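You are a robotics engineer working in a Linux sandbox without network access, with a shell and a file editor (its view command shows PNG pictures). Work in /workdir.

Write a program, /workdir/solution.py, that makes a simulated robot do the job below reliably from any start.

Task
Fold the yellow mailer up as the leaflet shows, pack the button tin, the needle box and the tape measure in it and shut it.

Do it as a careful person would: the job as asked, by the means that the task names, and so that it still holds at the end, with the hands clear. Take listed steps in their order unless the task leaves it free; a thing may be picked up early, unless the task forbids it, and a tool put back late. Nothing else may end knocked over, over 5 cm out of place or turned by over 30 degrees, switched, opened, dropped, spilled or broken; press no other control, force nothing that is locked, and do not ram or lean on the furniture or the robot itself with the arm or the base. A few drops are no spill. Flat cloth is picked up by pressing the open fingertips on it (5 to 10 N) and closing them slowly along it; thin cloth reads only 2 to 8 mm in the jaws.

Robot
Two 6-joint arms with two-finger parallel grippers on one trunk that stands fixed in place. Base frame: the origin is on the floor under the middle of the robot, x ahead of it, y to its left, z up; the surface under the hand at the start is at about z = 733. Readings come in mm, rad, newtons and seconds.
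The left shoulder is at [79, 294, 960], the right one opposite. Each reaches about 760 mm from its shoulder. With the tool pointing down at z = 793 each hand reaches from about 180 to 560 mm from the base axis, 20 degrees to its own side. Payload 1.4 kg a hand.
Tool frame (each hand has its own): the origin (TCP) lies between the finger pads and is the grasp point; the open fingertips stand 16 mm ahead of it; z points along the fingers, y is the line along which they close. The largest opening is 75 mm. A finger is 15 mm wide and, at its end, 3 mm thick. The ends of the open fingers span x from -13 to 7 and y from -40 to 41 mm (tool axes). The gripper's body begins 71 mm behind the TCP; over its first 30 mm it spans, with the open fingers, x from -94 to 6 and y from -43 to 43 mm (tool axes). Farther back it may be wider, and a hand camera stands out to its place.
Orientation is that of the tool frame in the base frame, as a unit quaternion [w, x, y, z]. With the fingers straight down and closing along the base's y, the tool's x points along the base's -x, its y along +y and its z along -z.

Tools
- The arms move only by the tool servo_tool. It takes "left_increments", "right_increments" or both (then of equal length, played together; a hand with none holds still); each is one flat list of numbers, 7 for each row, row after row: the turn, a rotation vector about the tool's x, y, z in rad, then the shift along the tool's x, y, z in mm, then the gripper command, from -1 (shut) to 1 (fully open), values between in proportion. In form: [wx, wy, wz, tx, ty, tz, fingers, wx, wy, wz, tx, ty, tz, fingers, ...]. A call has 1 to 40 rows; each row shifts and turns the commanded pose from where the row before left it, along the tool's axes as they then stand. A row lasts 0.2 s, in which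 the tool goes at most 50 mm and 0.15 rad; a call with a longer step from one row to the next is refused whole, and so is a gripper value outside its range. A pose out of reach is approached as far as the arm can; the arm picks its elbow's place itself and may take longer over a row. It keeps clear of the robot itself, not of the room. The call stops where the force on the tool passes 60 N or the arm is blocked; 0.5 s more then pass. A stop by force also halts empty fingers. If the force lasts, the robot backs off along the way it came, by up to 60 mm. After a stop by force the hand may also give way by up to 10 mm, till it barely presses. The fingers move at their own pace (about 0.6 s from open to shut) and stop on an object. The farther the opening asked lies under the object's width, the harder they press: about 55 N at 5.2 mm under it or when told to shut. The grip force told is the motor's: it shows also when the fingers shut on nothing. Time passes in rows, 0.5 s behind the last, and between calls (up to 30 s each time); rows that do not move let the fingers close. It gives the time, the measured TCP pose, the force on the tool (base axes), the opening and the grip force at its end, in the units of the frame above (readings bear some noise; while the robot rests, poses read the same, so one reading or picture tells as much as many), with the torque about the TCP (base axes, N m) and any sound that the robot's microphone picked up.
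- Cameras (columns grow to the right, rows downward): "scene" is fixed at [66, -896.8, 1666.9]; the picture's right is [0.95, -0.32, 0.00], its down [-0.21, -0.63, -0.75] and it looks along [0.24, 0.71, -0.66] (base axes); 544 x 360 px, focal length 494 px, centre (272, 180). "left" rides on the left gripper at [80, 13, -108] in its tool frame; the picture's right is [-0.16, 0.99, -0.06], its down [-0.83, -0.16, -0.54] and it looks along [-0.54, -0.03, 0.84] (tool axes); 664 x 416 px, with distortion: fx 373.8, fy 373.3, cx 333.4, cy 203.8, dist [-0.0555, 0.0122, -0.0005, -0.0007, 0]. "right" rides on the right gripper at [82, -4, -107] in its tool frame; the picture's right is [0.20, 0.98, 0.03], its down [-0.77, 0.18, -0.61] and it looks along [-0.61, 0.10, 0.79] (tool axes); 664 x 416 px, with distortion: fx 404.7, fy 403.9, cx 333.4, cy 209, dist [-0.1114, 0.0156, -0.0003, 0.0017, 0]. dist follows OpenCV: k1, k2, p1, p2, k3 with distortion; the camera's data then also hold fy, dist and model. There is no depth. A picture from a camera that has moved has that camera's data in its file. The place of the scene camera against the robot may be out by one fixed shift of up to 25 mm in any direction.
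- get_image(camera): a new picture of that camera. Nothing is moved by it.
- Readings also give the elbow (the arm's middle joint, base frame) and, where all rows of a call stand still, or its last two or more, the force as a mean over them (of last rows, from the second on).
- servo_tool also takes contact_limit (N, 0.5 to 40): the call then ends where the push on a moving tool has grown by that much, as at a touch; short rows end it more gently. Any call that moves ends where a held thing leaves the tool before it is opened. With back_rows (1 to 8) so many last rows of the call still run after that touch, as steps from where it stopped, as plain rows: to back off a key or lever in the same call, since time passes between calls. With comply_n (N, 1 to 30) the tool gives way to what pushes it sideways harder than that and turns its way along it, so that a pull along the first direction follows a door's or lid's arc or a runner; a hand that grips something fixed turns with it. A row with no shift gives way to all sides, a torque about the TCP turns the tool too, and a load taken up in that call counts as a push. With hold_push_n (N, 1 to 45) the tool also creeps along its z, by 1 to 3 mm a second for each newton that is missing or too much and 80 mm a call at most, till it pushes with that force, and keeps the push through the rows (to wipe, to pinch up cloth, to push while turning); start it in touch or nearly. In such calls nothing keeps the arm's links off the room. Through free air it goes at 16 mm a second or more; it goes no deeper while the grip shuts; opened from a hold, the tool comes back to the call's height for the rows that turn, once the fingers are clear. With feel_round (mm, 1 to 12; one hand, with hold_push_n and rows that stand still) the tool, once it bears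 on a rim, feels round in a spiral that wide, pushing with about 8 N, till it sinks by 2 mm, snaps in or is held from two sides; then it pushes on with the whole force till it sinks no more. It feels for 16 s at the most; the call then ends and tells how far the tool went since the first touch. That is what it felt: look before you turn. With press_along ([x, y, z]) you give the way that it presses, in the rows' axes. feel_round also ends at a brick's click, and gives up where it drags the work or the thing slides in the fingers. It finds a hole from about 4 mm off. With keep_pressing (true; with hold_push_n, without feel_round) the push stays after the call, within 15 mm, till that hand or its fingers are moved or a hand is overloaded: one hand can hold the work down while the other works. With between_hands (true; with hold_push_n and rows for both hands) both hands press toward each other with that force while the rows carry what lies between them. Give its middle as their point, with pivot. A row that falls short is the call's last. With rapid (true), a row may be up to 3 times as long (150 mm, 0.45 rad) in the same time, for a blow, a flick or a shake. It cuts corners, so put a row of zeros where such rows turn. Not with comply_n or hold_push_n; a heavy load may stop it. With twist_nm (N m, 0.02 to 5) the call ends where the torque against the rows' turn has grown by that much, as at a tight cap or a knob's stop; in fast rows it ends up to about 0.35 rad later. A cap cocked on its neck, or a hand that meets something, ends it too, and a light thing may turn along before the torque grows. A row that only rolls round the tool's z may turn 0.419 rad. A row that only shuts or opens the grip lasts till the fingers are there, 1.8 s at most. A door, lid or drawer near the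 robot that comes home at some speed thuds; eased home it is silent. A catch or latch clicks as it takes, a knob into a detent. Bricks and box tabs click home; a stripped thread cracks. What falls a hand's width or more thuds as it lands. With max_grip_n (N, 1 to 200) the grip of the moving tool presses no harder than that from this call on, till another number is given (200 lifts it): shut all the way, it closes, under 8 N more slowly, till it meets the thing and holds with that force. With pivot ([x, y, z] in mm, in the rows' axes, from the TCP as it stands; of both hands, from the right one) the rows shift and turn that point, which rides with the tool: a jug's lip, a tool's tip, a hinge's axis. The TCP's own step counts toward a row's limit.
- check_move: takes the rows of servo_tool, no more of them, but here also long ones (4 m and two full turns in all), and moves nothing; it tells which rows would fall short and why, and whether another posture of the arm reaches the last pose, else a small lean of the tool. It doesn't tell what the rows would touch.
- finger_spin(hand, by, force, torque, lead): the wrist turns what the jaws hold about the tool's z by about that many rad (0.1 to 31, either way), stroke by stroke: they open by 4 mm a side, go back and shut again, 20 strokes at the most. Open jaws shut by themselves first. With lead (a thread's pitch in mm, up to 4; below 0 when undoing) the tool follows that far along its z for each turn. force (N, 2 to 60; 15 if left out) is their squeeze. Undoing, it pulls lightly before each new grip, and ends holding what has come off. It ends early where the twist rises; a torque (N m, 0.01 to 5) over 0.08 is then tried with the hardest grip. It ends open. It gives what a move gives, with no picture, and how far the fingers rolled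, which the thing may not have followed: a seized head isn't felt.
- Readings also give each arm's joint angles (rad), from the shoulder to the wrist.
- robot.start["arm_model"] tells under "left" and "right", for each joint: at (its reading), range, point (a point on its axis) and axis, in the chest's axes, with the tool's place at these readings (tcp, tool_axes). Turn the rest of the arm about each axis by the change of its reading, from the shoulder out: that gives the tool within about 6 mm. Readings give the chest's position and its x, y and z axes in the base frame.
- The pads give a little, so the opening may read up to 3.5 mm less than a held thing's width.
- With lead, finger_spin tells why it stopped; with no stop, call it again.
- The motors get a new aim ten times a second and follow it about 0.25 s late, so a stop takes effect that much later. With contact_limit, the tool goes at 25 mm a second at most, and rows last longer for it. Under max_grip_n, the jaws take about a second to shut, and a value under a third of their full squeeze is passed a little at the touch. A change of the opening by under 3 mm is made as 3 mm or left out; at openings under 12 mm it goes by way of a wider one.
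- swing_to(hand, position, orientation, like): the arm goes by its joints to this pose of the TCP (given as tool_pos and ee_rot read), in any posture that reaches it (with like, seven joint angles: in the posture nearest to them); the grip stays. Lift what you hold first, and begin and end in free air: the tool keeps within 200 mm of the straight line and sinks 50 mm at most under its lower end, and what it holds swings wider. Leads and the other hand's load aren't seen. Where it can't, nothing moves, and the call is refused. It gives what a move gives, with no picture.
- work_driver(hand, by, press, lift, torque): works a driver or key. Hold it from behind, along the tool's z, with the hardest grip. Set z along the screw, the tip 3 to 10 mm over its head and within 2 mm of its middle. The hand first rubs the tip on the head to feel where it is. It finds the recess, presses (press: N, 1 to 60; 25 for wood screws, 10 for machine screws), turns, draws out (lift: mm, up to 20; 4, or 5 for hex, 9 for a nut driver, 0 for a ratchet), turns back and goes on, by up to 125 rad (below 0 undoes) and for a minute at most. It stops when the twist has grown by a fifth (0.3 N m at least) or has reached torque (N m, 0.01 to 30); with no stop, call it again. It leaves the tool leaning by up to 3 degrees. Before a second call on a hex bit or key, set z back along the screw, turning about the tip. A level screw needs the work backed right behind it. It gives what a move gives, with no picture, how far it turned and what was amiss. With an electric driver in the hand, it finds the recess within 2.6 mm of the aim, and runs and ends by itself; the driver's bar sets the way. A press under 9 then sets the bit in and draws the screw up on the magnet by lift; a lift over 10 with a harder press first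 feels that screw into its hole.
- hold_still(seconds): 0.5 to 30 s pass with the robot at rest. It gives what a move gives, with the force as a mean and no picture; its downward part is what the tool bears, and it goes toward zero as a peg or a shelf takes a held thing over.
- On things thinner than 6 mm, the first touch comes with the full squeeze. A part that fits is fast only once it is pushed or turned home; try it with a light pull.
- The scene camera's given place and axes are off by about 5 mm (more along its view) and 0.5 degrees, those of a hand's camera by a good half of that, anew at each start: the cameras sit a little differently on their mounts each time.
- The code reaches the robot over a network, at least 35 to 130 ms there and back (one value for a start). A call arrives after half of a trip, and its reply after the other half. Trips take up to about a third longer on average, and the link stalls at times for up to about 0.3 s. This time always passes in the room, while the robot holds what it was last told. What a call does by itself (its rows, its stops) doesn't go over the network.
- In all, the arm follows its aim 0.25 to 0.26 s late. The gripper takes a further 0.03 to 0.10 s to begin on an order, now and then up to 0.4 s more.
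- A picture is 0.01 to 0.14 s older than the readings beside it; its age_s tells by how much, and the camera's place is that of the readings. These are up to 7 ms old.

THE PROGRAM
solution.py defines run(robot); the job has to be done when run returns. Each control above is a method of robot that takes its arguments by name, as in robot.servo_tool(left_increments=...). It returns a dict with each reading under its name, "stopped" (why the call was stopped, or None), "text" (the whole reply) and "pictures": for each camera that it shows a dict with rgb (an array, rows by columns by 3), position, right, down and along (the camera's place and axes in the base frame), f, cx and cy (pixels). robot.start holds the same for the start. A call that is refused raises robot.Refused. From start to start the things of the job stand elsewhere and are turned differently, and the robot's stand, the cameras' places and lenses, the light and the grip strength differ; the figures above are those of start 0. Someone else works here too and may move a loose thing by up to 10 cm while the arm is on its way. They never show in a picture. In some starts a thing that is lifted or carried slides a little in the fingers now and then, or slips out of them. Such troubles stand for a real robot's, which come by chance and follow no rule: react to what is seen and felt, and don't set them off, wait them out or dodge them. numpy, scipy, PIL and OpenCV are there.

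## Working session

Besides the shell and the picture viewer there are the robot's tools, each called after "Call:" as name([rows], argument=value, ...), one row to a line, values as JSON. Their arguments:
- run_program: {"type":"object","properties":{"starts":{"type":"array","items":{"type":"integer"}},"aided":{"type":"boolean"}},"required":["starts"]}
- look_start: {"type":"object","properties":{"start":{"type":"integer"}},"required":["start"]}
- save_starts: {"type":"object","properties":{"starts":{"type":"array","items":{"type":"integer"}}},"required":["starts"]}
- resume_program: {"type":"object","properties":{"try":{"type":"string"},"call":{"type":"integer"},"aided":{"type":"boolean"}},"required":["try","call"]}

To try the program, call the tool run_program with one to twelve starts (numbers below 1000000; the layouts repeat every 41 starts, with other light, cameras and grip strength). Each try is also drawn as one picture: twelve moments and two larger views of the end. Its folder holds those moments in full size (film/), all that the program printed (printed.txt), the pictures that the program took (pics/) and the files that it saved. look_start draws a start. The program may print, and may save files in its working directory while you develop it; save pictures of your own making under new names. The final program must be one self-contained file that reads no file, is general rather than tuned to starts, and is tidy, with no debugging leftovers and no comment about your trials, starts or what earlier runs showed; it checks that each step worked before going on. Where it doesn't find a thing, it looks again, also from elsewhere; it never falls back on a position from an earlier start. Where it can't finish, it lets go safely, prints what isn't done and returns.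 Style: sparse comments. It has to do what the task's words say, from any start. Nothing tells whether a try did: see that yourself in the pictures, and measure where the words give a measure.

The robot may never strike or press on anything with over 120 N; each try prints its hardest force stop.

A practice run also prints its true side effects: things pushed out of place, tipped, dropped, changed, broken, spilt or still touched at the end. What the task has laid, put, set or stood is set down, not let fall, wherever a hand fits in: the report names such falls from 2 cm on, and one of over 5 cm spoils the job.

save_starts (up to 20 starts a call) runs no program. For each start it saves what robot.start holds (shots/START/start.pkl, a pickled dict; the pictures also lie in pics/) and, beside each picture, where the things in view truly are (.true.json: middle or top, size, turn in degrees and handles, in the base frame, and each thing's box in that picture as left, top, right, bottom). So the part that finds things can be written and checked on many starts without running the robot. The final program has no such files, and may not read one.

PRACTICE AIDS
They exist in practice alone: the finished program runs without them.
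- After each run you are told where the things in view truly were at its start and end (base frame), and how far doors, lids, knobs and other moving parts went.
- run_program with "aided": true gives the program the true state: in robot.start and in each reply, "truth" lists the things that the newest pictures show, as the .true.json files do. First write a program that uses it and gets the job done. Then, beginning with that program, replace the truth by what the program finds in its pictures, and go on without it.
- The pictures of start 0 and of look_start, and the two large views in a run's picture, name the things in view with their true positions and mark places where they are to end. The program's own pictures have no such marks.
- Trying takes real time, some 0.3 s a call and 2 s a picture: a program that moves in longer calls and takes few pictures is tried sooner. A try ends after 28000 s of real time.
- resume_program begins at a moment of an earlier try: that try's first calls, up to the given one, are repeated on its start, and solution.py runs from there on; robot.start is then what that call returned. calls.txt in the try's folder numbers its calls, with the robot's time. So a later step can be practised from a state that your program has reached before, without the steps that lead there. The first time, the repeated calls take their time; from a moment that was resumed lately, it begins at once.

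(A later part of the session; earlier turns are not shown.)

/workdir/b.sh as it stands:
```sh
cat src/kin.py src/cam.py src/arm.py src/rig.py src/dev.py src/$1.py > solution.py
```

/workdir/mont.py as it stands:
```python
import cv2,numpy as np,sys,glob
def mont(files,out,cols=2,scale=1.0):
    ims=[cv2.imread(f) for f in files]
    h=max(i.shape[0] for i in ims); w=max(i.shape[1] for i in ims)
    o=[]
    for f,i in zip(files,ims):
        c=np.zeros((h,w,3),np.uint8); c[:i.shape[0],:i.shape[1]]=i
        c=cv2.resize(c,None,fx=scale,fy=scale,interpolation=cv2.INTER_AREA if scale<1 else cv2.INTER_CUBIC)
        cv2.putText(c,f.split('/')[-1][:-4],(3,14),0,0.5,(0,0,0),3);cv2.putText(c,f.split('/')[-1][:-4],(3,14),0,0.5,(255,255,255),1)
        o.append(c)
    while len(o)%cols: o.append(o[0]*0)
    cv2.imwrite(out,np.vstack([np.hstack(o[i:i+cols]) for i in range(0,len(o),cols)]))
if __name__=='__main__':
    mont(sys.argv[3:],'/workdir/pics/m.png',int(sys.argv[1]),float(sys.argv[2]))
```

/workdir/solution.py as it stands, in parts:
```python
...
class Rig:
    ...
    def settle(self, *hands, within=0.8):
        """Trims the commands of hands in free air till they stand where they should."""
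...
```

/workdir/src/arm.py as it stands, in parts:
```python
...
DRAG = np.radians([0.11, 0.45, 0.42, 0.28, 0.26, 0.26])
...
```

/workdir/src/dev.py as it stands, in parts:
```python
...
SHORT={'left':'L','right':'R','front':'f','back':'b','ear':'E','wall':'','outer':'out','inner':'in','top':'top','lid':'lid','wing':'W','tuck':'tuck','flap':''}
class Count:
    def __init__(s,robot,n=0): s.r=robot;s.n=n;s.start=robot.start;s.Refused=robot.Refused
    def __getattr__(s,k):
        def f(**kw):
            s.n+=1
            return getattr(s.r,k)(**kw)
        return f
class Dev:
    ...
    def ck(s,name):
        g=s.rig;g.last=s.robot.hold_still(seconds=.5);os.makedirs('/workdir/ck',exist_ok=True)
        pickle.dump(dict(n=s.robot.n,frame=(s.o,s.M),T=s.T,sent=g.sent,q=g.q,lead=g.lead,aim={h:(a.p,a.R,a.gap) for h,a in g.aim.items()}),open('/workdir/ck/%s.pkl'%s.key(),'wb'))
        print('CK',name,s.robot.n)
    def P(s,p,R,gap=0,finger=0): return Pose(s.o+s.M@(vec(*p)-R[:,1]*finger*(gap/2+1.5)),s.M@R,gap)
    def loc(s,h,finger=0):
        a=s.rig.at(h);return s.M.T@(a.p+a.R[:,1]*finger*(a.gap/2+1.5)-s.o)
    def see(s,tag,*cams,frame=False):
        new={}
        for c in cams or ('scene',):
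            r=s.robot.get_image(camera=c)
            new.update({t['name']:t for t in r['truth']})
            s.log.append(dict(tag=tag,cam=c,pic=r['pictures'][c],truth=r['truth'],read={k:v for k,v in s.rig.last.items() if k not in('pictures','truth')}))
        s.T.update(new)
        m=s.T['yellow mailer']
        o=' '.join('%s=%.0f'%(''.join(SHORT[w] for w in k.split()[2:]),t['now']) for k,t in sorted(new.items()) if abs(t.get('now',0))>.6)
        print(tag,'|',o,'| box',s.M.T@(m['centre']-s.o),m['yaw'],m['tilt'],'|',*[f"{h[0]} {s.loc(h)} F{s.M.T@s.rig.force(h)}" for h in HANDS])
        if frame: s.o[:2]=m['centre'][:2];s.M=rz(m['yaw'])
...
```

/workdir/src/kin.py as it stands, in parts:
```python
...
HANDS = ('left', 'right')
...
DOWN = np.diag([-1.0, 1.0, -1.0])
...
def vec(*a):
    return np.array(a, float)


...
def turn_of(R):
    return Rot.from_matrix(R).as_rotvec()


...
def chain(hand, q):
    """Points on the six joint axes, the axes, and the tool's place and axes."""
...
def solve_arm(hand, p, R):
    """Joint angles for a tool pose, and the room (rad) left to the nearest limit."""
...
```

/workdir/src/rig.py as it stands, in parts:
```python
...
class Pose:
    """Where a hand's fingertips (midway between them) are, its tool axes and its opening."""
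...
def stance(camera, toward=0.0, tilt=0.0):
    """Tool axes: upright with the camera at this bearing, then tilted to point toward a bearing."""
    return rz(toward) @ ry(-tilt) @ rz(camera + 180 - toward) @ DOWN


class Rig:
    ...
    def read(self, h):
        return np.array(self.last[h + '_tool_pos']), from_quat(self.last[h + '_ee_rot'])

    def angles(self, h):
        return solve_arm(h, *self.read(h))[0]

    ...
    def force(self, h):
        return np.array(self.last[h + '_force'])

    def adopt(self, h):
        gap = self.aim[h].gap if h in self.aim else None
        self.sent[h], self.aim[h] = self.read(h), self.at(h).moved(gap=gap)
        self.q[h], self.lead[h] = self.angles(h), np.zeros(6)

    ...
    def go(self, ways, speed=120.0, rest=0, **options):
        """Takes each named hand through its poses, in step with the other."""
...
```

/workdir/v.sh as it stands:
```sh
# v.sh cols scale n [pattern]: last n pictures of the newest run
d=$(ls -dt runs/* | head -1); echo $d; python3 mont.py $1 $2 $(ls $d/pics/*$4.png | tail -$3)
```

```bash
cd /workdir; sh v.sh 4 0.55 12; head -12 $(ls -dt runs/* | head -1)/printed.txt
```

```text
runs/010_start38
[-19.3  -0.5   1. ] [221.8  -1.1  -0.1]
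CK down 8
212 [215.2   0.    0.6]
x |  | box [0. 0. 1.] -87.0 0 | l [-19.3  -0.6   1.1] F[-4.5 -0.9 11.1] r [186.5   0.2  13.8] F[1.7 0.3 1.2]
203 [210.    0.6   0.4]
x |  | box [0. 0. 1.] -87.0 0 | l [-19.2  -0.6   1.1] F[-4.6 -1.6 10.5] r [181.1   0.8  13.3] F[ 2.2 -0.2  1.7]
3 [210.4  -0.6   2.8]
x | Rout=1 | box [0. 0. 1.] -87.0 0 | l [-19.2  -0.6   1.1] F[-4.9 -1.4 11.6] r [181.6  -0.4  15.6] F[ 2.2 -1.6 -2.2]
7 [209.6   1.4   7. ]
x | Rout=1 | box [0. 0. 1.] -87.0 0 | l [-19.2  -0.6   1.1] F[-3.9 -1.6 10.3] r [180.8   1.4  20. ] F[-0.3  1.5 -0.6]
12 [208.2   1.9  10.6]
x | Rout=1 | box [0. 0. 1.] -87.0 0 | l [-19.2  -0.6   1.1] F[-5.3 -2.9 10.1] r [179.5   1.9  23.7] F[-0.4  0.9 -2. ]
```

View /workdir/pics/m.png

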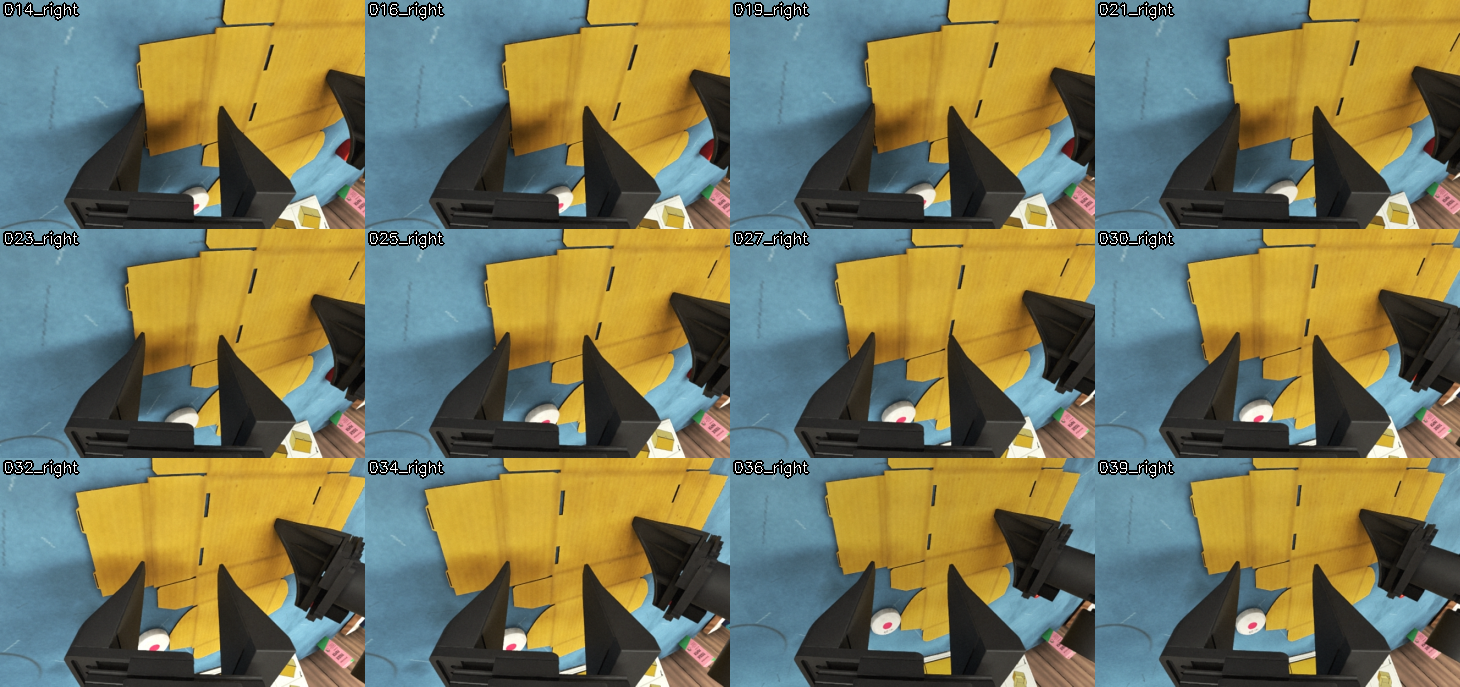

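```bash
cd /workdir; python3 - <<'E'
s=open('src/dev.py').read()
s=s.replace("def see(s,tag,*cams,frame=False):","def see(s,tag,*cams,frame=False,hands=HANDS,f=0):")
s=s.replace("""*[f"{h[0]} {s.loc(h)} F{s.M.T@s.rig.force(h)}" for h in HANDS])""","""*[f"{h[0]} {I(s.loc(h,f))} F{I(s.M.T@s.rig.force(h))}" for h in hands])""")
s=s.replace("s.M.T@(m['centre']-s.o),m['yaw']","I(s.M.T@(m['centre']-s.o)),int(m['yaw'])")
s=s.replace("class Count:","I=lambda v:'('+','.join('%d'%round(x) for x in v)+')'\nclass Count:")
open('src/dev.py','w').write(s)
E
cat > src/e4.py <<'E'
def run(robot):
    d=Dev(robot,38);g=d.rig;P=d.P
    R=stance(-90,180,25)
    f=1 if R[2,1]<0 else -1
    see=lambda t:d.see(t,'right',hands=['right'],f=f)
    for x in (194,):
        g.go({'right':P((x,0,-1),R,60,f)},20);see(x)
    for a in (3,7,12,20,30,45,60,75,90):
        c,s=np.cos(np.radians(a)),np.sin(np.radians(a))
        g.go({'right':P((160+34*c,0,1+45*s),R,60,f)},20);see(a)
    g.go({'right':P((190,0,80),R,60,f)},40);see('rel')
    d.robot.hold_still(seconds=10);see('10s')
    d.ck('end')
E
sh b.sh e4
```

```text
(no output)
```

Call:
resume_program(try="010_start38", call=8, aided=true)

```text
start 38: the program ran to its end; ended at 39 s after 25 calls; force stops 0; side effects: mk box is still touched; picture: runs/011_start38/film.png
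truly, at the start (base frame, mm): yellow mailer middle [373.0, -48.0, 729.0], turned -87.0 degrees; button tin middle [579.0, 210.0, 740.0], turned 8.0 degrees; yellow mailer inside top [377.0, -48.0, 731.0], turned -87.0 degrees; needle box middle [559.0, 324.0, 737.0], turned -50.0 degrees; tape measure middle [541.0, -204.0, 737.0], turned 99.0 degrees; yellow mailer right inner wall middle [381.0, -235.0, 729.0], turned to 0.0 degrees (shut 90.0, open 0.0); yellow mailer right wall top middle [380.0, -205.0, 729.0], turned to 0.0 degrees (shut 90.0, open 0.0); yellow mailer right front ear middle [293.0, -173.0, 729.0], turned to -0.0 degrees (shut 90.0, open 0.0); yellow mailer right outer wall middle [379.0, -174.0, 729.0], turned to -0.0 degrees (shut 90.0, open 0.0); yellow mailer right back ear middle [464.0, -165.0, 729.0], turned to 0.0 degrees (shut 90.0, open 0.0); yellow mailer left inner wall middle [365.0, 139.0, 729.0], turned to 0.0 degrees (shut 90.0, open 0.0)
truly, at the end (base frame, mm): yellow mailer middle [373.0, -48.0, 729.0], turned -87.0 degrees; button tin middle [579.0, 210.0, 740.0], turned 8.0 degrees; yellow mailer inside top [377.0, -48.0, 731.0], turned -87.0 degrees; needle box middle [559.0, 324.0, 737.0], turned -50.0 degrees; tape measure middle [541.0, -204.0, 737.0], turned 99.0 degrees; yellow mailer back wall middle [460.0, -45.0, 729.0], turned to 0.0 degrees (shut 90.0, open 0.0); yellow mailer front wall middle [287.0, -52.0, 729.0], turned to 0.0 degrees (shut 90.0, open 0.0); yellow mailer right inner wall middle [381.0, -234.0, 739.0], turned to 1.1 degrees (shut 90.0, open 0.0); yellow mailer left outer wall middle [368.0, 78.0, 729.0], turned to 0.0 degrees (shut 90.0, open 0.0); yellow mailer right wall top middle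 [380.0, -205.0, 730.0], turned to 16.4 degrees (shut 90.0, open 0.0); yellow mailer right outer wall middle [379.0, -174.0, 729.0], turned to -0.0 degrees (shut 90.0, open 0.0); yellow mailer left back ear middle [453.0, 76.0, 729.0], turned to 0.0 degrees (shut 90.0, open 0.0); yellow mailer left front ear middle [283.0, 69.0, 729.0], turned to 0.0 degrees (shut 90.0, open 0.0); yellow mailer left wall top middle [366.0, 108.0, 729.0], turned to -0.0 degrees (shut 90.0, open 0.0); yellow mailer right back ear middle [464.0, -165.0, 729.0], turned to 0.0 degrees (shut 90.0, open 0.0); yellow mailer right front ear middle [293.0, -173.0, 729.0], turned to 0.0 degrees (shut 90.0, open 0.0)
truly, parts that move: yellow mailer right inner wall turns from 90 (shut) to 0 (open) degrees: 0 at the start, 0 to 16.2 on the way, 1.1 at the end; yellow mailer right wall top turns from 90 (shut) to 0 (open) degrees: 0 at the start, 0 to 41.7 on the way, 16.4 at the end; yellow mailer right front ear turns from 90 (shut) to 0 (open) degrees: -0 at the start, -0 to -0 on the way, 0 at the end; yellow mailer right outer wall turns from 90 (shut) to 0 (open) degrees: -0 at the start, -0 to 7.2 on the way, -0 at the end; yellow mailer right back ear turns from 90 (shut) to 0 (open) degrees: 0 at the start, 0 to 0 on the way, 0 at the end; yellow mailer left inner wall turns from 90 (shut) to 0 (open) degrees: 0 at the start, 0 to 0 on the way, 0 at the end; yellow mailer back wall turns from 90 (shut) to 0 (open) degrees: -0 at the start, -0 to -0 on the way, 0 at the end; yellow mailer front wall turns from 90 (shut) to 0 (open) degrees: 0 at the start, 0 to 0 on the way, 0 at the end
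194 |  | box (0,0,1) -87 0 | r (209,1,1) F(6,1,2)
3 |  | box (0,0,1) -87 0 | r (209,0,1) F(5,0,-1)
7 | Rout=1 | box (0,0,1) -87 0 | r (209,0,4) F(5,-2,-2)
12 | Rin=1 Rout=2 Rtop=1 | box (0,0,1) -87 0 | r (209,1,8) F(4,4,-2)
20 | Rin=2 Rout=4 Rtop=3 | box (0,0,1) -87 0 | r (209,0,14) F(3,0,0)
30 | Rin=5 Rout=5 Rtop=6 | box (0,0,1) -87 0 | r (207,0,22) F(5,-1,0)
45 | Rin=8 Rout=7 Rtop=9 | box (0,0,1) -87 0 | r (204,0,31) F(4,-2,0)
60 | Rin=12 Rout=7 Rtop=13 | box (0,0,1) -87 0 | r (200,0,38) F(6,-1,0)
75 | Rin=15 Rout=4 Rtop=26 | box (0,0,1) -87 0 | r (193,0,44) F(6,-4,2)
90 | Rin=16 Rtop=42 | box (0,0,1) -87 0 | r (183,1,50) F(5,3,4)
rel | Rin=1 Rtop=16 | box (0,0,1) -87 0 | r (191,1,80) F(0,0,-1)
10s | Rin=1 Rtop=16 | box (0,0,1) -87 0 | r (191,1,80) F(0,0,-1)
CK end 33
```

```bash
cd /workdir; sh v.sh 4 0.5 12
```

```text
runs/011_start38
```

View /workdir/pics/m.png

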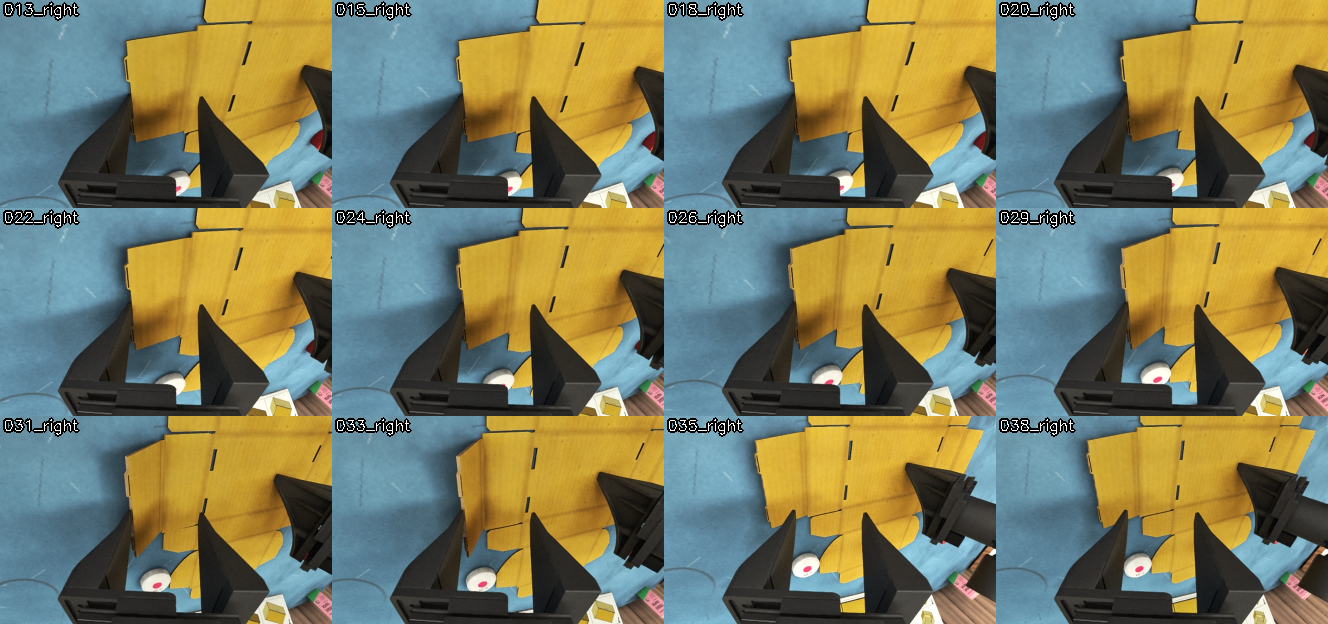

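```bash
cd /workdir
cat > src/e5.py <<'E'
def run(robot):
    d=Dev(robot,38);g=d.rig;P=d.P
    RL=stance(-90,0,30)
    R=stance(0,90,25)
    see=lambda t:d.see(t,'right',hands=['right'])
    g.go({'left':P((-50,20,60),RL),'right':P((60,-125,60),R)})
    g.go({'left':P((-50,20,10),RL),'right':P((60,-123,10),R)})
    g.settle(*HANDS)
    g.go({'left':P((-50,20,-25),RL),'right':P((60,-123,-2),R)},30)
    g.go({'right':P((60,-100,-1),R)},20);see('in')
    def arc(a,r,out=0):
        c,s=np.cos(np.radians(a)),np.sin(np.radians(a))
        return P((60,-59-r*c-out*s,1+r*s-out*c),R)
    g.go({'right':[arc(a,41) for a in (10,20,30,40,50,60)]},20);see(60)
    d.see('s','scene')
    d.ck('60')
E
sh b.sh e5
```

```text
(no output)
```

Call:
run_program(starts=[38], aided=true)

```text
start 38: the program crashed; ended at 6 s after 2 calls; force stops 0; side effects: none; picture: runs/012_start38/film.png
truly, at the start (base frame, mm): yellow mailer middle [373.0, -48.0, 729.0], turned -87.0 degrees; button tin middle [579.0, 210.0, 740.0], turned 8.0 degrees; yellow mailer inside top [377.0, -48.0, 731.0], turned -87.0 degrees; needle box middle [559.0, 324.0, 737.0], turned -50.0 degrees; tape measure middle [541.0, -204.0, 737.0], turned 99.0 degrees; yellow mailer right inner wall middle [381.0, -235.0, 729.0], turned to 0.0 degrees (shut 90.0, open 0.0); yellow mailer right wall top middle [380.0, -205.0, 729.0], turned to 0.0 degrees (shut 90.0, open 0.0); yellow mailer right front ear middle [293.0, -173.0, 729.0], turned to -0.0 degrees (shut 90.0, open 0.0); yellow mailer right outer wall middle [379.0, -174.0, 729.0], turned to -0.0 degrees (shut 90.0, open 0.0); yellow mailer right back ear middle [464.0, -165.0, 729.0], turned to 0.0 degrees (shut 90.0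, open 0.0); yellow mailer left inner wall middle [365.0, 139.0, 729.0], turned to 0.0 degrees (shut 90.0, open 0.0)
truly, at the end (base frame, mm): yellow mailer middle [373.0, -48.0, 729.0], turned -87.0 degrees; yellow mailer inside top [377.0, -48.0, 731.0], turned -87.0 degrees; needle box middle [559.0, 324.0, 737.0], turned -50.0 degrees; tape measure middle [541.0, -204.0, 737.0], turned 99.0 degrees; yellow mailer left outer wall middle [368.0, 78.0, 729.0], turned to -0.0 degrees (shut 90.0, open 0.0); yellow mailer left back ear middle [453.0, 76.0, 729.0], turned to 0.0 degrees (shut 90.0, open 0.0); yellow mailer back wall middle [460.0, -44.0, 729.0], turned to -0.0 degrees (shut 90.0, open 0.0); yellow mailer right front ear middle [293.0, -173.0, 729.0], turned to -0.0 degrees (shut 90.0, open 0.0); yellow mailer front wall middle [287.0, -52.0, 729.0], turned to 0.0 degrees (shut 90.0, open 0.0); yellow mailer left wall top middle [366.0, 108.0, 729.0], turned to 0.0 degrees (shut 90.0, open 0.0); yellow mailer left front ear middle [283.0, 69.0, 729.0], turned to -0.0 degrees (shut 90.0, open 0.0); yellow mailer left inner wall middle [365.0, 139.0, 729.0], turned to 0.0 degrees (shut 90.0, open 0.0); yellow mailer right outer wall middle [379.0, -174.0, 729.0], turned to -0.0 degrees (shut 90.0, open 0.0); yellow mailer left lid wing middle [541.0, 66.0, 729.0], turned to 0.0 degrees (shut 90.0, open 0.0); yellow mailer lid middle [545.0, -41.0, 729.0], turned to -0.0 degrees (shut 90.0, open 0.0); yellow mailer right wall top middle [380.0, -205.0, 729.0], turned to 0.0 degrees (shut 90.0, open 0.0)
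truly, parts that move: yellow mailer right inner wall turns from 90 (shut) to 0 (open) degrees: 0 at the start, 0 to 0 on the way, 0 at the end; yellow mailer right wall top turns from 90 (shut) to 0 (open) degrees: 0 at the start, 0 to 0 on the way, 0 at the end; yellow mailer right front ear turns from 90 (shut) to 0 (open) degrees: -0 at the start, -0 to -0 on the way, -0 at the end; yellow mailer right outer wall turns from 90 (shut) to 0 (open) degrees: -0 at the start, -0 to -0 on the way, -0 at the end; yellow mailer right back ear turns from 90 (shut) to 0 (open) degrees: 0 at the start, 0 to 0 on the way, 0 at the end; yellow mailer left inner wall turns from 90 (shut) to 0 (open) degrees: 0 at the start, 0 to 0 on the way, 0 at the end; yellow mailer left outer wall turns from 90 (shut) to 0 (open) degrees: -0 at the start, -0 to -0 on the way, -0 at the end; yellow mailer front wall turns from 90 (shut) to 0 (open) degrees: 0 at the start, 0 to 0 on the way, 0 at the end
["right hand out of reach, approached as far as the arm can: row 1 (row 1: the arm would meet the robot's body; short by 20.0 mm and 0.017 rad)"]
Traceback (most recent call last):
  File "solution.py", line 310, in run
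    g.go({'left':P((-50,20,10),RL),'right':P((60,-123,10),R)})
    ~~~~^^^^^^^^^^^^^^^^^^^^^^^^^^^^^^^^^^^^^^^^^^^^^^^^^^^^^^
  File "solution.py", line 251, in go
    self.play({h: p[1:] + p[-1:] * rest for h, p in paths.items()}, **options)
    ~~~~~~~~~^^^^^^^^^^^^^^^^^^^^^^^^^^^^^^^^^^^^^^^^^^^^^^^^^^^^^^^^^^^^^^^^^
  File "solution.py", line 238, in play
    raise Trouble(str(notes))
<run_path>.Trouble: ["right hand out of reach, approached as far as the arm can: row 1 (row 1: the arm would meet the robot's body; short by 20.0 mm and 0.017 rad)"]
```

```bash
cd /workdir; sh v.sh 3 0.7 3
```

```text
runs/012_start38
```

View /workdir/pics/m.png

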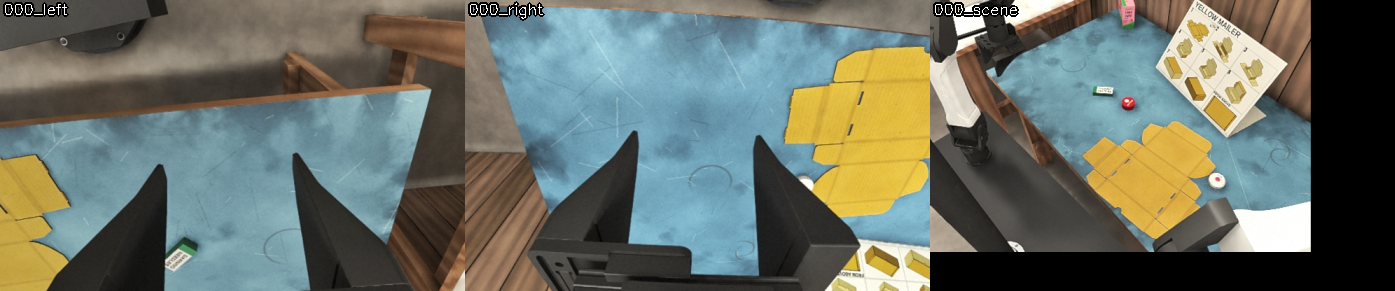

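```bash
cd /workdir; sed -i 's/Dev(robot,38)/Dev(robot,13)/' src/e5.py; cat >> src/e5.py <<'E'
    g.go({'right':[arc(50,62),arc(10,66)]},30);see('rel')
    g.go({'right':[P((60,-115,5),R)]},30)
    R=stance(0,90,45)
    g.go({'right':[P((60,-115,5),R)]},30)
    d.ck('low')
    for A in (70,90,110,130,150):
        g.go({'right':[arc(a,45,4) for a in range(max(20,A-70),A+1,10)]},40);see(A)
        g.go({'right':[arc(a,45,4) for a in range(A,A-51,-10)]},40);see('rel')
    d.robot.hold_still(seconds=20);see('20s')
    d.see('s','scene')
    d.ck('end')
E
sh b.sh e5
```

```text
(no output)
```

Call:
run_program(starts=[13], aided=true)

```text
start 13: the program ran to its end; ended at 64 s after 42 calls; force stops 0; side effects: mk box is still touched; picture: runs/013_start13/film.png
truly, at the start (base frame, mm): yellow mailer middle [421.0, -17.0, 739.0], turned -89.0 degrees; button tin middle [678.0, -290.0, 748.0], turned -78.0 degrees; yellow mailer inside top [425.0, -17.0, 740.0], turned -89.0 degrees; needle box middle [534.0, 245.0, 747.0], turned -121.0 degrees; tape measure middle [425.0, 371.0, 747.0], turned 58.0 degrees; yellow mailer right front ear middle [339.0, -140.0, 739.0], turned to -0.0 degrees (shut 90.0, open 0.0); yellow mailer left inner wall middle [417.0, 170.0, 739.0], turned to 0.0 degrees (shut 90.0, open 0.0); yellow mailer left wall top middle [417.0, 139.0, 739.0], turned to 0.0 degrees (shut 90.0, open 0.0); yellow mailer left front ear middle [333.0, 101.0, 739.0], turned to -0.0 degrees (shut 90.0, open 0.0); yellow mailer front wall middle [335.0, -20.0, 739.0], turned to 0.0 degrees (shut 90.0, open 0.0); yellow mailer left outer wall middle [418.0, 109.0, 739.0], turned to -0.0 degrees (shut 90.0, open 0.0);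 yellow mailer right outer wall middle [425.0, -143.0, 739.0], turned to -0.0 degrees (shut 90.0, open 0.0); yellow mailer right wall top middle [425.0, -174.0, 739.0], turned to 0.0 degrees (shut 90.0, open 0.0); yellow mailer right inner wall middle [426.0, -204.0, 739.0], turned to 0.0 degrees (shut 90.0, open 0.0); yellow mailer left back ear middle [503.0, 106.0, 739.0], turned to 0.0 degrees (shut 90.0, open 0.0); yellow mailer right back ear middle [510.0, -136.0, 739.0], turned to 0.0 degrees (shut 90.0, open 0.0)
truly, at the end (base frame, mm): yellow mailer middle [428.0, -27.0, 739.0], turned -88.0 degrees; button tin middle [678.0, -290.0, 748.0], turned -78.0 degrees; yellow mailer inside top [432.0, -26.0, 740.0], turned -88.0 degrees; needle box middle [534.0, 245.0, 747.0], turned -121.0 degrees; tape measure middle [425.0, 371.0, 747.0], turned 58.0 degrees; yellow mailer left outer wall middle [423.0, 99.0, 739.0], turned to 0.0 degrees (shut 90.0, open 0.0); yellow mailer front wall middle [342.0, -30.0, 739.0], turned to 1.2 degrees (shut 90.0, open 0.0); yellow mailer right front ear middle [347.0, -151.0, 739.0], turned to 0.0 degrees (shut 90.0, open 0.0); yellow mailer back wall middle [514.0, -23.0, 739.0], turned to -0.0 degrees (shut 90.0, open 0.0); yellow mailer left back ear middle [509.0, 97.0, 739.0], turned to 0.0 degrees (shut 90.0, open 0.0); yellow mailer left wall top middle [422.0, 130.0, 739.0], turned to -0.0 degrees (shut 90.0, open 0.0); yellow mailer right outer wall middle [432.0, -153.0, 739.0], turned to -0.0 degrees (shut 90.0, open 0.0); yellow mailer left front ear middle [338.0, 91.0, 739.0], turned to 0.0 degrees (shut 90.0, open 0.0); yellow mailer left inner wall middle [421.0, 160.0, 739.0], turned to -0.0 degrees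 (shut 90.0, open 0.0); yellow mailer right wall top middle [434.0, -183.0, 739.0], turned to 0.0 degrees (shut 90.0, open 0.0); yellow mailer left lid wing middle [597.0, 87.0, 739.0], turned to 0.0 degrees (shut 90.0, open 0.0)
truly, parts that move: yellow mailer right front ear turns from 90 (shut) to 0 (open) degrees: -0 at the start, -0 to -0 on the way, 0 at the end; yellow mailer left inner wall turns from 90 (shut) to 0 (open) degrees: 0 at the start, 0 to 0 on the way, -0 at the end; yellow mailer left wall top turns from 90 (shut) to 0 (open) degrees: 0 at the start, 0 to 0 on the way, -0 at the end; yellow mailer left front ear turns from 90 (shut) to 0 (open) degrees: -0 at the start, -0 to -0 on the way, 0 at the end; yellow mailer front wall turns from 90 (shut) to 0 (open) degrees: 0 at the start, 0 to 1.3 on the way, 1.2 at the end; yellow mailer left outer wall turns from 90 (shut) to 0 (open) degrees: -0 at the start, -0 to -0 on the way, 0 at the end; yellow mailer right outer wall turns from 90 (shut) to 0 (open) degrees: -0 at the start, -0 to -0 on the way, -0 at the end; yellow mailer right wall top turns from 90 (shut) to 0 (open) degrees: 0 at the start, 0 to 0 on the way, 0 at the end
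in |  | box (9,6,2) -88 0 | r (61,-107,-3) F(-2,-3,0)
60 | f=1 | box (9,7,2) -88 0 | r (58,-80,37) F(1,-1,-3)
s | f=1 | box (9,7,2) -88 0 | l (-41,26,2) F(-2,-2,8) r (58,-80,37) F(1,-1,-3)
CK 60 13
rel | f=1 | box (9,7,2) -88 0 | r (62,-126,11) F(-2,1,1)
['the right wrist leant on something, up to 6 N']
CK low 18
70 | f=1 | box (9,7,2) -88 0 | r (60,-77,42) F(1,0,-1)
rel | f=1 | box (10,7,2) -88 0 | r (62,-104,12) F(0,0,1)
90 | f=1 | box (10,7,2) -88 0 | r (59,-62,46) F(2,-2,1)
rel | f=1 | box (10,7,2) -88 0 | r (62,-97,25) F(4,-1,2)
110 | f=1 | box (10,7,2) -88 0 | r (60,-47,43) F(1,-2,1)
rel | f=1 | box (10,7,2) -88 0 | r (62,-86,37) F(0,0,2)
130 | f=1 | box (10,7,2) -88 0 | r (59,-32,37) F(1,-1,1)
rel | f=1 | box (10,7,2) -88 0 | r (62,-70,45) F(0,0,0)
150 | f=1 | box (10,7,2) -88 0 | r (58,-21,27) F(-1,1,0)
rel | f=1 | box (10,7,2) -88 0 | r (61,-55,45) F(-1,1,0)
20s | f=1 | box (10,7,2) -88 0 | r (61,-55,45) F(-1,1,0)
s | f=1 | box (10,7,2) -88 0 | l (-41,26,2) F(-3,-1,8) r (61,-55,45) F(-1,1,0)
CK end 42
```

```bash
cd /workdir; sh v.sh 4 0.5 16
```

```text
runs/013_start13
```

View /workdir/pics/m.png

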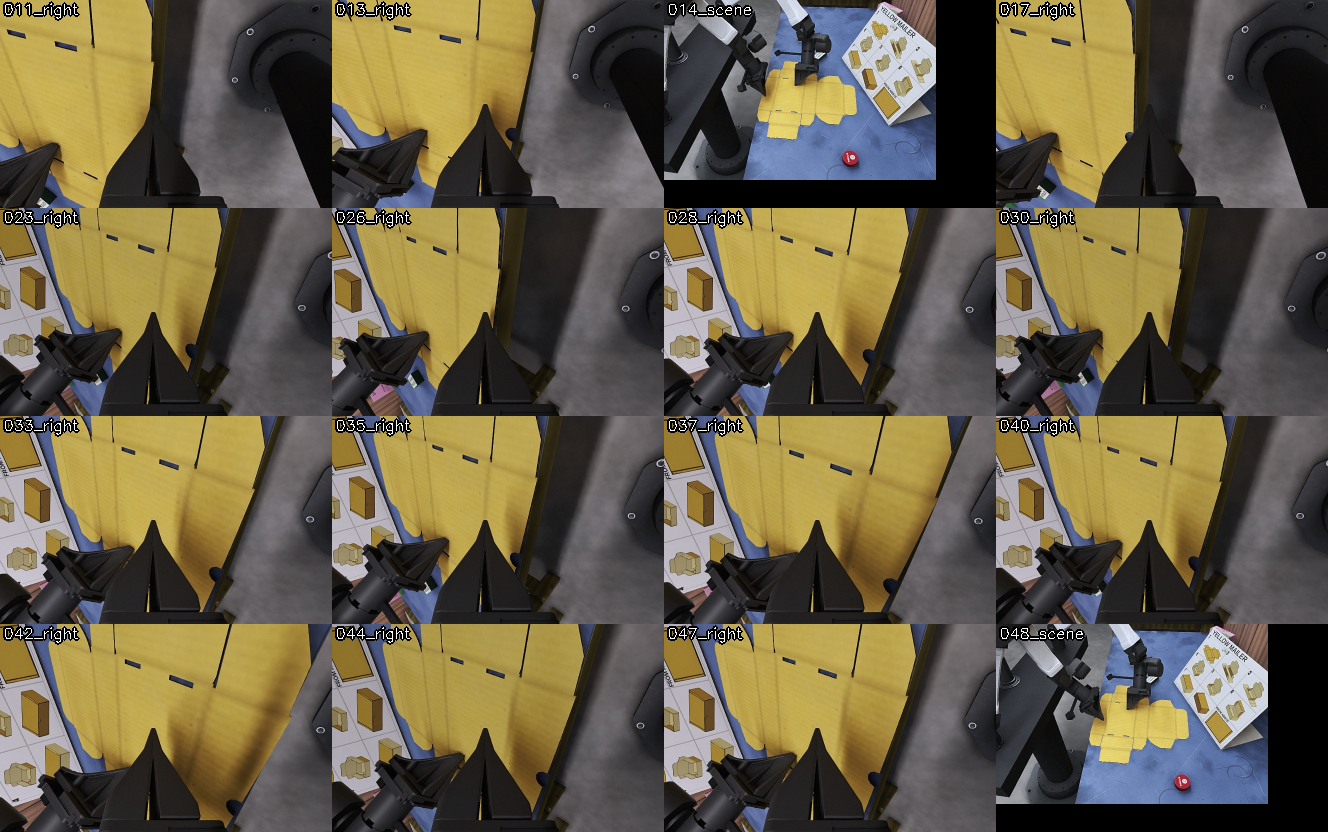

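```bash
cd /workdir; cat > src/e6.py <<'E'
def run(robot):
    d=Dev(robot,13);g=d.rig;P=d.P;rng=np.random.default_rng(0);S=[]
    h='right'
    r=d.robot.swing_to(hand=h,position=[450,-300,850],orientation=[0,0,1,0]);g.last=r;g.adopt(h);g.sent[h]=(vec(450,-300,850),DOWN);print(r[h+'_tool_pos'],r[h+'_ee_rot'],r['t'])
    def rec():
        S.append((solve_arm(h,*g.sent[h])[0],g.angles(h),g.force(h),np.array(g.last[h+'_wrist_torque'])))
    for R in (stance(180),stance(180,90,30),stance(-120,0,20)):
        p=vec(450,-310,737)
        g.go({h:Pose(p+[0,0,30],R)},rest=2);rec()
        g.go({h:Pose(p+[0,0,-25],R)},40,rest=2);rec()
        for i in range(10):
            g.go({h:Pose(p+[*rng.uniform(-20,20,2),rng.uniform(-30,-15)],R)},40,rest=3);rec()
        g.go({h:Pose(p+[0,0,30],R)},rest=2);rec()
    for i in range(30):
        g.go({h:Pose(p+[*rng.uniform(-60,60,2),rng.uniform(30,80)],R)},80,rest=3);rec()
    pickle.dump(S,open('/workdir/stiff.pkl','wb'))
    K=[]
    p0,R0=g.sent[h]
    for i in range(150):
        R=stance(rng.choice([180,-90,-135]),rng.uniform(-30,120),rng.uniform(0,50));p=vec(380,rng.uniform(-200,0),rng.uniform(745,830))
        if solve_arm(h,p,R)[1]<.1: continue
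        rows=[*turn_of(R0.T@R),*(R0.T@(p-p0)),-1]+[0,0,0,*(R.T@vec(-6,0,0)),-1]*39
        t=d.robot.check_move(right_increments=[float(x) for x in rows])['text'];K.append((p,R,t))
    pickle.dump(K,open('/workdir/keep.pkl','wb'));print(K[0][2],K[1][2])
E
sh b.sh e6
cat > t11.py <<'E'
import pickle,sys,re
exec(open('src/kin.py').read())
np.set_printoptions(precision=2,suppress=True,linewidth=200)
S=pickle.load(open('stiff.pkl','rb'));X=[];Y=[]
for qc,q,F,T in S:
    P,A,p,R=chain('right',q)
    X.append(q-qc);Y.append([(np.cross((p-P[j])/1000,F)+T)@A[j] for j in range(6)])
X=np.array(X);Y=np.array(Y)
for j in range(6):
    c=np.polyfit(X[:39,j],Y[:39,j],1);c2=np.polyfit(X[39:,j],Y[39:,j],1);print(j,c,(np.polyval(c,X[:39,j])-Y[:39,j]).std().round(3),Y[:39,j].std().round(2),'free',c2,Y[39:,j].std().round(2),np.degrees(X[39:,j].mean()).round(2),np.degrees(np.percentile(abs(X[39:,j]),[50,90])))
K=pickle.load(open('keep.pkl','rb'));o=[]
for p,R,t in K:
    m=re.search(r"\(row (\d+): ([^;]*)",t)
    if m and 'body' in m[2]:
        pp=p-vec(6*(int(m[1])-1),0,0);q=solve_arm('right',pp,R)[0];P=chain('right',q)[0]
        o.append(np.r_[pp,pp+R@vec(88,0,-120),P[4],P[3]])
np.set_printoptions(precision=0);o=np.array(o);print(len(o));print(o[np.argsort(o[:,3])][::4])
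E
```

```text
(no output)
```

Call:
run_program(starts=[13], aided=true)

```text
start 13: the program ran to its end; ended at 148 s after 220 calls; force stops 0; side effects: none; picture: runs/014_start13/film.png
truly, at the start (base frame, mm): yellow mailer middle [421.0, -17.0, 739.0], turned -89.0 degrees; button tin middle [678.0, -290.0, 748.0], turned -78.0 degrees; yellow mailer inside top [425.0, -17.0, 740.0], turned -89.0 degrees; needle box middle [534.0, 245.0, 747.0], turned -121.0 degrees; tape measure middle [425.0, 371.0, 747.0], turned 58.0 degrees; yellow mailer right front ear middle [339.0, -140.0, 739.0], turned to -0.0 degrees (shut 90.0, open 0.0); yellow mailer left inner wall middle [417.0, 170.0, 739.0], turned to 0.0 degrees (shut 90.0, open 0.0); yellow mailer left wall top middle [417.0, 139.0, 739.0], turned to 0.0 degrees (shut 90.0, open 0.0); yellow mailer left front ear middle [333.0, 101.0, 739.0], turned to -0.0 degrees (shut 90.0, open 0.0); yellow mailer front wall middle [335.0, -20.0, 739.0], turned to 0.0 degrees (shut 90.0, open 0.0); yellow mailer left outer wall middle [418.0, 109.0, 739.0], turned to -0.0 degrees (shut 90.0, open 0.0); yellow mailer right outer wall middle [425.0, -143.0, 739.0], turned to -0.0 degrees (shut 90.0, open 0.0); yellow mailer right wall top middle [425.0, -174.0, 739.0], turned to 0.0 degrees (shut 90.0, open 0.0); yellow mailer right inner wall middle [426.0, -204.0, 739.0], turned to 0.0 degrees (shut 90.0, open 0.0); yellow mailer left back ear middle [503.0, 106.0, 739.0], turned to 0.0 degrees (shut 90.0, open 0.0); yellow mailer right back ear middle [510.0, -136.0, 739.0], turned to 0.0 degrees (shut 90.0, open 0.0)
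truly, at the end (base frame, mm): yellow mailer middle [421.0, -17.0, 739.0], turned -89.0 degrees; button tin middle [678.0, -290.0, 748.0], turned -78.0 degrees; yellow mailer inside top [425.0, -17.0, 740.0], turned -89.0 degrees; needle box middle [534.0, 245.0, 747.0], turned -121.0 degrees; tape measure middle [425.0, 371.0, 747.0], turned 58.0 degrees; yellow mailer right inner wall middle [426.0, -204.0, 739.0], turned to 0.0 degrees (shut 90.0, open 0.0); yellow mailer right wall top middle [425.0, -174.0, 739.0], turned to 0.0 degrees (shut 90.0, open 0.0); yellow mailer right back ear middle [510.0, -136.0, 739.0], turned to 0.0 degrees (shut 90.0, open 0.0); yellow mailer right outer wall middle [425.0, -143.0, 739.0], turned to -0.0 degrees (shut 90.0, open 0.0); yellow mailer right lid wing middle [597.0, -120.0, 739.0], turned to 0.0 degrees (shut 90.0, open 0.0); yellow mailer right front ear middle [339.0, -140.0, 739.0], turned to -0.0 degrees (shut 90.0, open 0.0); yellow mailer left inner wall middle [417.0, 170.0, 739.0], turned to 0.0 degrees (shut 90.0, open 0.0); yellow mailer left wall top middle [417.0, 139.0, 739.0], turned to 0.0 degrees (shut 90.0, open 0.0); yellow mailer left front ear middle [333.0, 101.0, 739.0], turned to -0.0 degrees (shut 90.0, open 0.0); yellow mailer left outer wall middle [418.0, 109.0, 739.0], turned to -0.0 degrees (shut 90.0, open 0.0); yellow mailer back wall middle [508.0, -15.0, 739.0], turned to -0.0 degrees (shut 90.0, open 0.0)
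truly, parts that move: yellow mailer right front ear turns from 90 (shut) to 0 (open) degrees: -0 at the start, -0 to -0 on the way, -0 at the end; yellow mailer left inner wall turns from 90 (shut) to 0 (open) degrees: 0 at the start, 0 to 0 on the way, 0 at the end; yellow mailer left wall top turns from 90 (shut) to 0 (open) degrees: 0 at the start, 0 to 0 on the way, 0 at the end; yellow mailer left front ear turns from 90 (shut) to 0 (open) degrees: -0 at the start, -0 to -0 on the way, -0 at the end; yellow mailer front wall turns from 90 (shut) to 0 (open) degrees: 0 at the start, 0 to 0 on the way, 0 at the end; yellow mailer left outer wall turns from 90 (shut) to 0 (open) degrees: -0 at the start, -0 to -0 on the way, -0 at the end; yellow mailer right outer wall turns from 90 (shut) to 0 (open) degrees: -0 at the start, -0 to -0 on the way, -0 at the end; yellow mailer right wall top turns from 90 (shut) to 0 (open) degrees: 0 at the start, 0 to 0 on the way, 0 at the end
[449.1, -302.9, 850.9] [0.0, 0.005, 1.0, -0.001] 1.1
right hand would fall short: row 33, 34, 35, 36, 37, 38, 39, 40 (row 33: the arm would meet the robot's body; short by 7.0 mm and 0.0 rad; no clear posture reaches the last pose from here) right hand would fall short: row 29, 30, 31, 32, 33, 34, 35, 36, 37, 38, 39, 40 (row 29: the arm would meet the robot's body; short by 3.0 mm and 0.0 rad; no clear posture reaches the last pose from here)
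```

```bash
cd /workdir; python3 t11.py
```

```text
0 [68.5  -0.05] 0.316 1.03 free [2.99 0.05] 0.19 -0.16 [0.17 0.42]
1 [66.51 -0.39] 0.774 1.74 free [-15.79   0.11] 0.22 0.26 [0.27 0.72]
2 [60.93  0.12] 0.459 0.79 free [73.89  0.66] 0.54 -0.49 [0.47 0.77]
3 [14.09 -0.15] 0.324 0.7 free [-13.32   0.1 ] 0.34 0.35 [0.34 0.69]
4 [11.94 -0.02] 0.168 0.4 free [ 1.35 -0.02] 0.08 -0.11 [0.36 0.64]
5 [9.7  0.01] 0.061 0.14 free [3.99 0.01] 0.06 -0.09 [0.28 0.51]
149
[[ 182. -103.  830.   42. -120.  878.  126. -137.  989.  114. -166. 1056.]
 [ 188.  -48.  797.   66.  -29.  880.  175.  -17.  966.  176.  -15. 1040.]
 [ 182.   -5.  776.   71.  -21.  873.  190.  -30.  946.  183.  -45. 1018.]
 [ 164.   -3.  814.   72.   -3.  932.  203.   -3.  982.  203.   -3. 1056.]
 [ 164.  -33.  809.   80. -101.  912.  214. -125.  946.  193. -149. 1012.]
 [ 182. -183.  772.   87. -195.  886.  216. -199.  940.  210. -204. 1014.]
 [ 218.  -86.  815.   97. -122.  894.  158.  -15.  960.  160.  -10. 1034.]
 [ 206. -155.  811.  103. -235.  882.  165. -155.  978.  148. -178. 1046.]
 [ 188.  -61.  804.  104. -128.  907.  186.  -37.  975.  182.  -46. 1048.]
 [ 170.  -97.  816.  109. -157.  938.  247. -171.  950.  241. -175. 1024.]
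 [ 176. -115.  820.  112. -221.  902.  204. -156.  985.  187. -172. 1055.]
 [ 212.  -18.  793.  113.  -77.  886.  185.   18.  959.  183.   11. 1032.]
 [ 170. -141.  810.  118. -262.  879.  218. -209.  961.  203. -218. 1033.]
 [ 194.  -65.  772.  120. -139.  878.  208.  -51.  943.  203.  -60. 1016.]
 [ 242. -122.  759.  145. -234.  778.  195. -201.  904.  152. -232.  956.]
 [ 182. -116.  827.  152. -207.  940.  140.  -77.  989.  137.  -85. 1062.]
 [ 230.  -28.  768.  158. -113.  866.  246.  -33.  939.  237.  -46. 1011.]
 [ 266. -125.  805.  163. -215.  863.  221. -145.  970.  193. -171. 1033.]
 [ 242.  -45.  746.  163. -100.  860.  249.   -3.  913.  249.   -4.  987.]
 [ 260. -119.  745.  165. -128.  859.  294. -131.  913.  288. -136.  987.]
 [ 230. -162.  755.  166. -276.  826.  259. -219.  915.  243. -225.  987.]
 [ 242. -104.  792.  167. -190.  887.  139.  -58.  921.  134.  -73.  994.]
 [ 308.  -21.  764.  168.  -51.  805.  250.  -81.  915.  219. -117.  972.]
 [ 182.   -6.  821.  168. -106.  930.  162.   20.  990.  159.   11. 1064.]
 [ 176.  -45.  815.  169. -133.  935.  166.   -1.  981.  166.   -2. 1055.]
 [ 284.  -20.  752.  170.  -57.  841.  287.  -78.  914.  266.  -99.  982.]
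 [ 308. -197.  754.  171. -198.  813.  262. -199.  920.  230. -214.  985.]
 [ 284. -126.  763.  173. -185.  842.  292. -219.  907.  262. -229.  974.]
 [ 260.  -42.  792.  174. -122.  884.  146.   13.  909.  143.    1.  982.]
 [ 176.  -59.  815.  178. -161.  923.  179.  -35.  985.  176.  -42. 1059.]
 [ 230.  -78.  797.  180. -180.  893.  155.  -54.  950.  147.  -75. 1021.]
 [ 182. -160.  799.  183. -253.  915.  184. -123.  967.  183. -125. 1041.]
 [ 242. -112.  795.  185. -231.  864.  149. -119.  940.  132. -155. 1002.]
 [ 200. -141.  794.  187. -242.  902.  181. -116.  963.  175. -126. 1036.]
 [ 278.  -12.  767.  192.  -72.  873.  172.   66.  878.  172.   67.  952.]
 [ 236.  -17.  785.  194. -148.  842.  160.  -50.  936.  144.  -90.  997.]
 [ 182.   -2.  780.  199. -124.  864.  210.  -14.  950.  202.  -28. 1022.]
 [ 302.  -16.  770.  208.  -93.  855.  178.   43.  873.  172.   26.  945.]]
```

```bash
cd /workdir; cat > src/e6.py <<'E'
def run(robot):
    d=Dev(robot,13);g=d.rig;P=d.P;rng=np.random.default_rng(0);S=[]
    h='right'
    def rec():
        S.append((solve_arm(h,*g.sent[h])[0],g.angles(h),g.force(h),np.array(g.last[h+'_wrist_torque']),g.q[h]))
    for R in (stance(180),stance(180,90,30),stance(-120,0,20)):
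        p=vec(450,-350,737)
        g.go({h:Pose(p+[0,0,30],R)},rest=2);rec()
        g.go({h:Pose(p+[0,0,-35],R)},40,rest=2);rec()
        for a in ((40,0),(0,0),(-40,0),(0,0),(0,40),(0,0),(0,-40),(0,0)):
            g.go({h:Pose(p+[*a,-35],R)},40,rest=3);rec()
        g.go({h:Pose(p+[0,0,30],R)},rest=2);rec()
    for k in (1,0):
      DRAG[:]*=k
      for i in range(30):
        g.go({h:Pose(p+[*rng.uniform(-60,60,2),rng.uniform(30,80)],R)},80);rec()
    pickle.dump(S,open('/workdir/stiff.pkl','wb'))
E
sh b.sh e6
cat > t11.py <<'E'
import pickle,sys,re
exec(open('src/kin.py').read())
np.set_printoptions(precision=2,suppress=True,linewidth=200)
S=pickle.load(open('stiff.pkl','rb'));X=[];Y=[];E=[]
for i,(qc,q,F,T,qt) in enumerate(S):
    P,A,p,R=chain('right',q)
    X.append(q-qc);Y.append([(np.cross((p-P[j])/1000,F)+T)@A[j] for j in range(6)]);E.append(p-chain('right',qt)[2])
    if i<11: print(np.degrees(X[-1]),np.array(Y[-1]),F,p)
X=np.array(X);Y=np.array(Y);E=np.array(E)
for j in range(6):
    c=np.polyfit(X[:33,j],Y[:33,j],1);print(j,c,(np.polyval(c,X[:33,j])-Y[:33,j]).std().round(3))
for a in (33,63): print(E[a:a+30].mean(0),E[a:a+30].std(0),np.degrees(X[a:a+30].mean(0)),np.degrees(X[a:a+30].std(0)),np.degrees(np.array([s[1]-s[4] for s in S[a:a+30]]).std(0)))
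E
```

```text
(no output)
```

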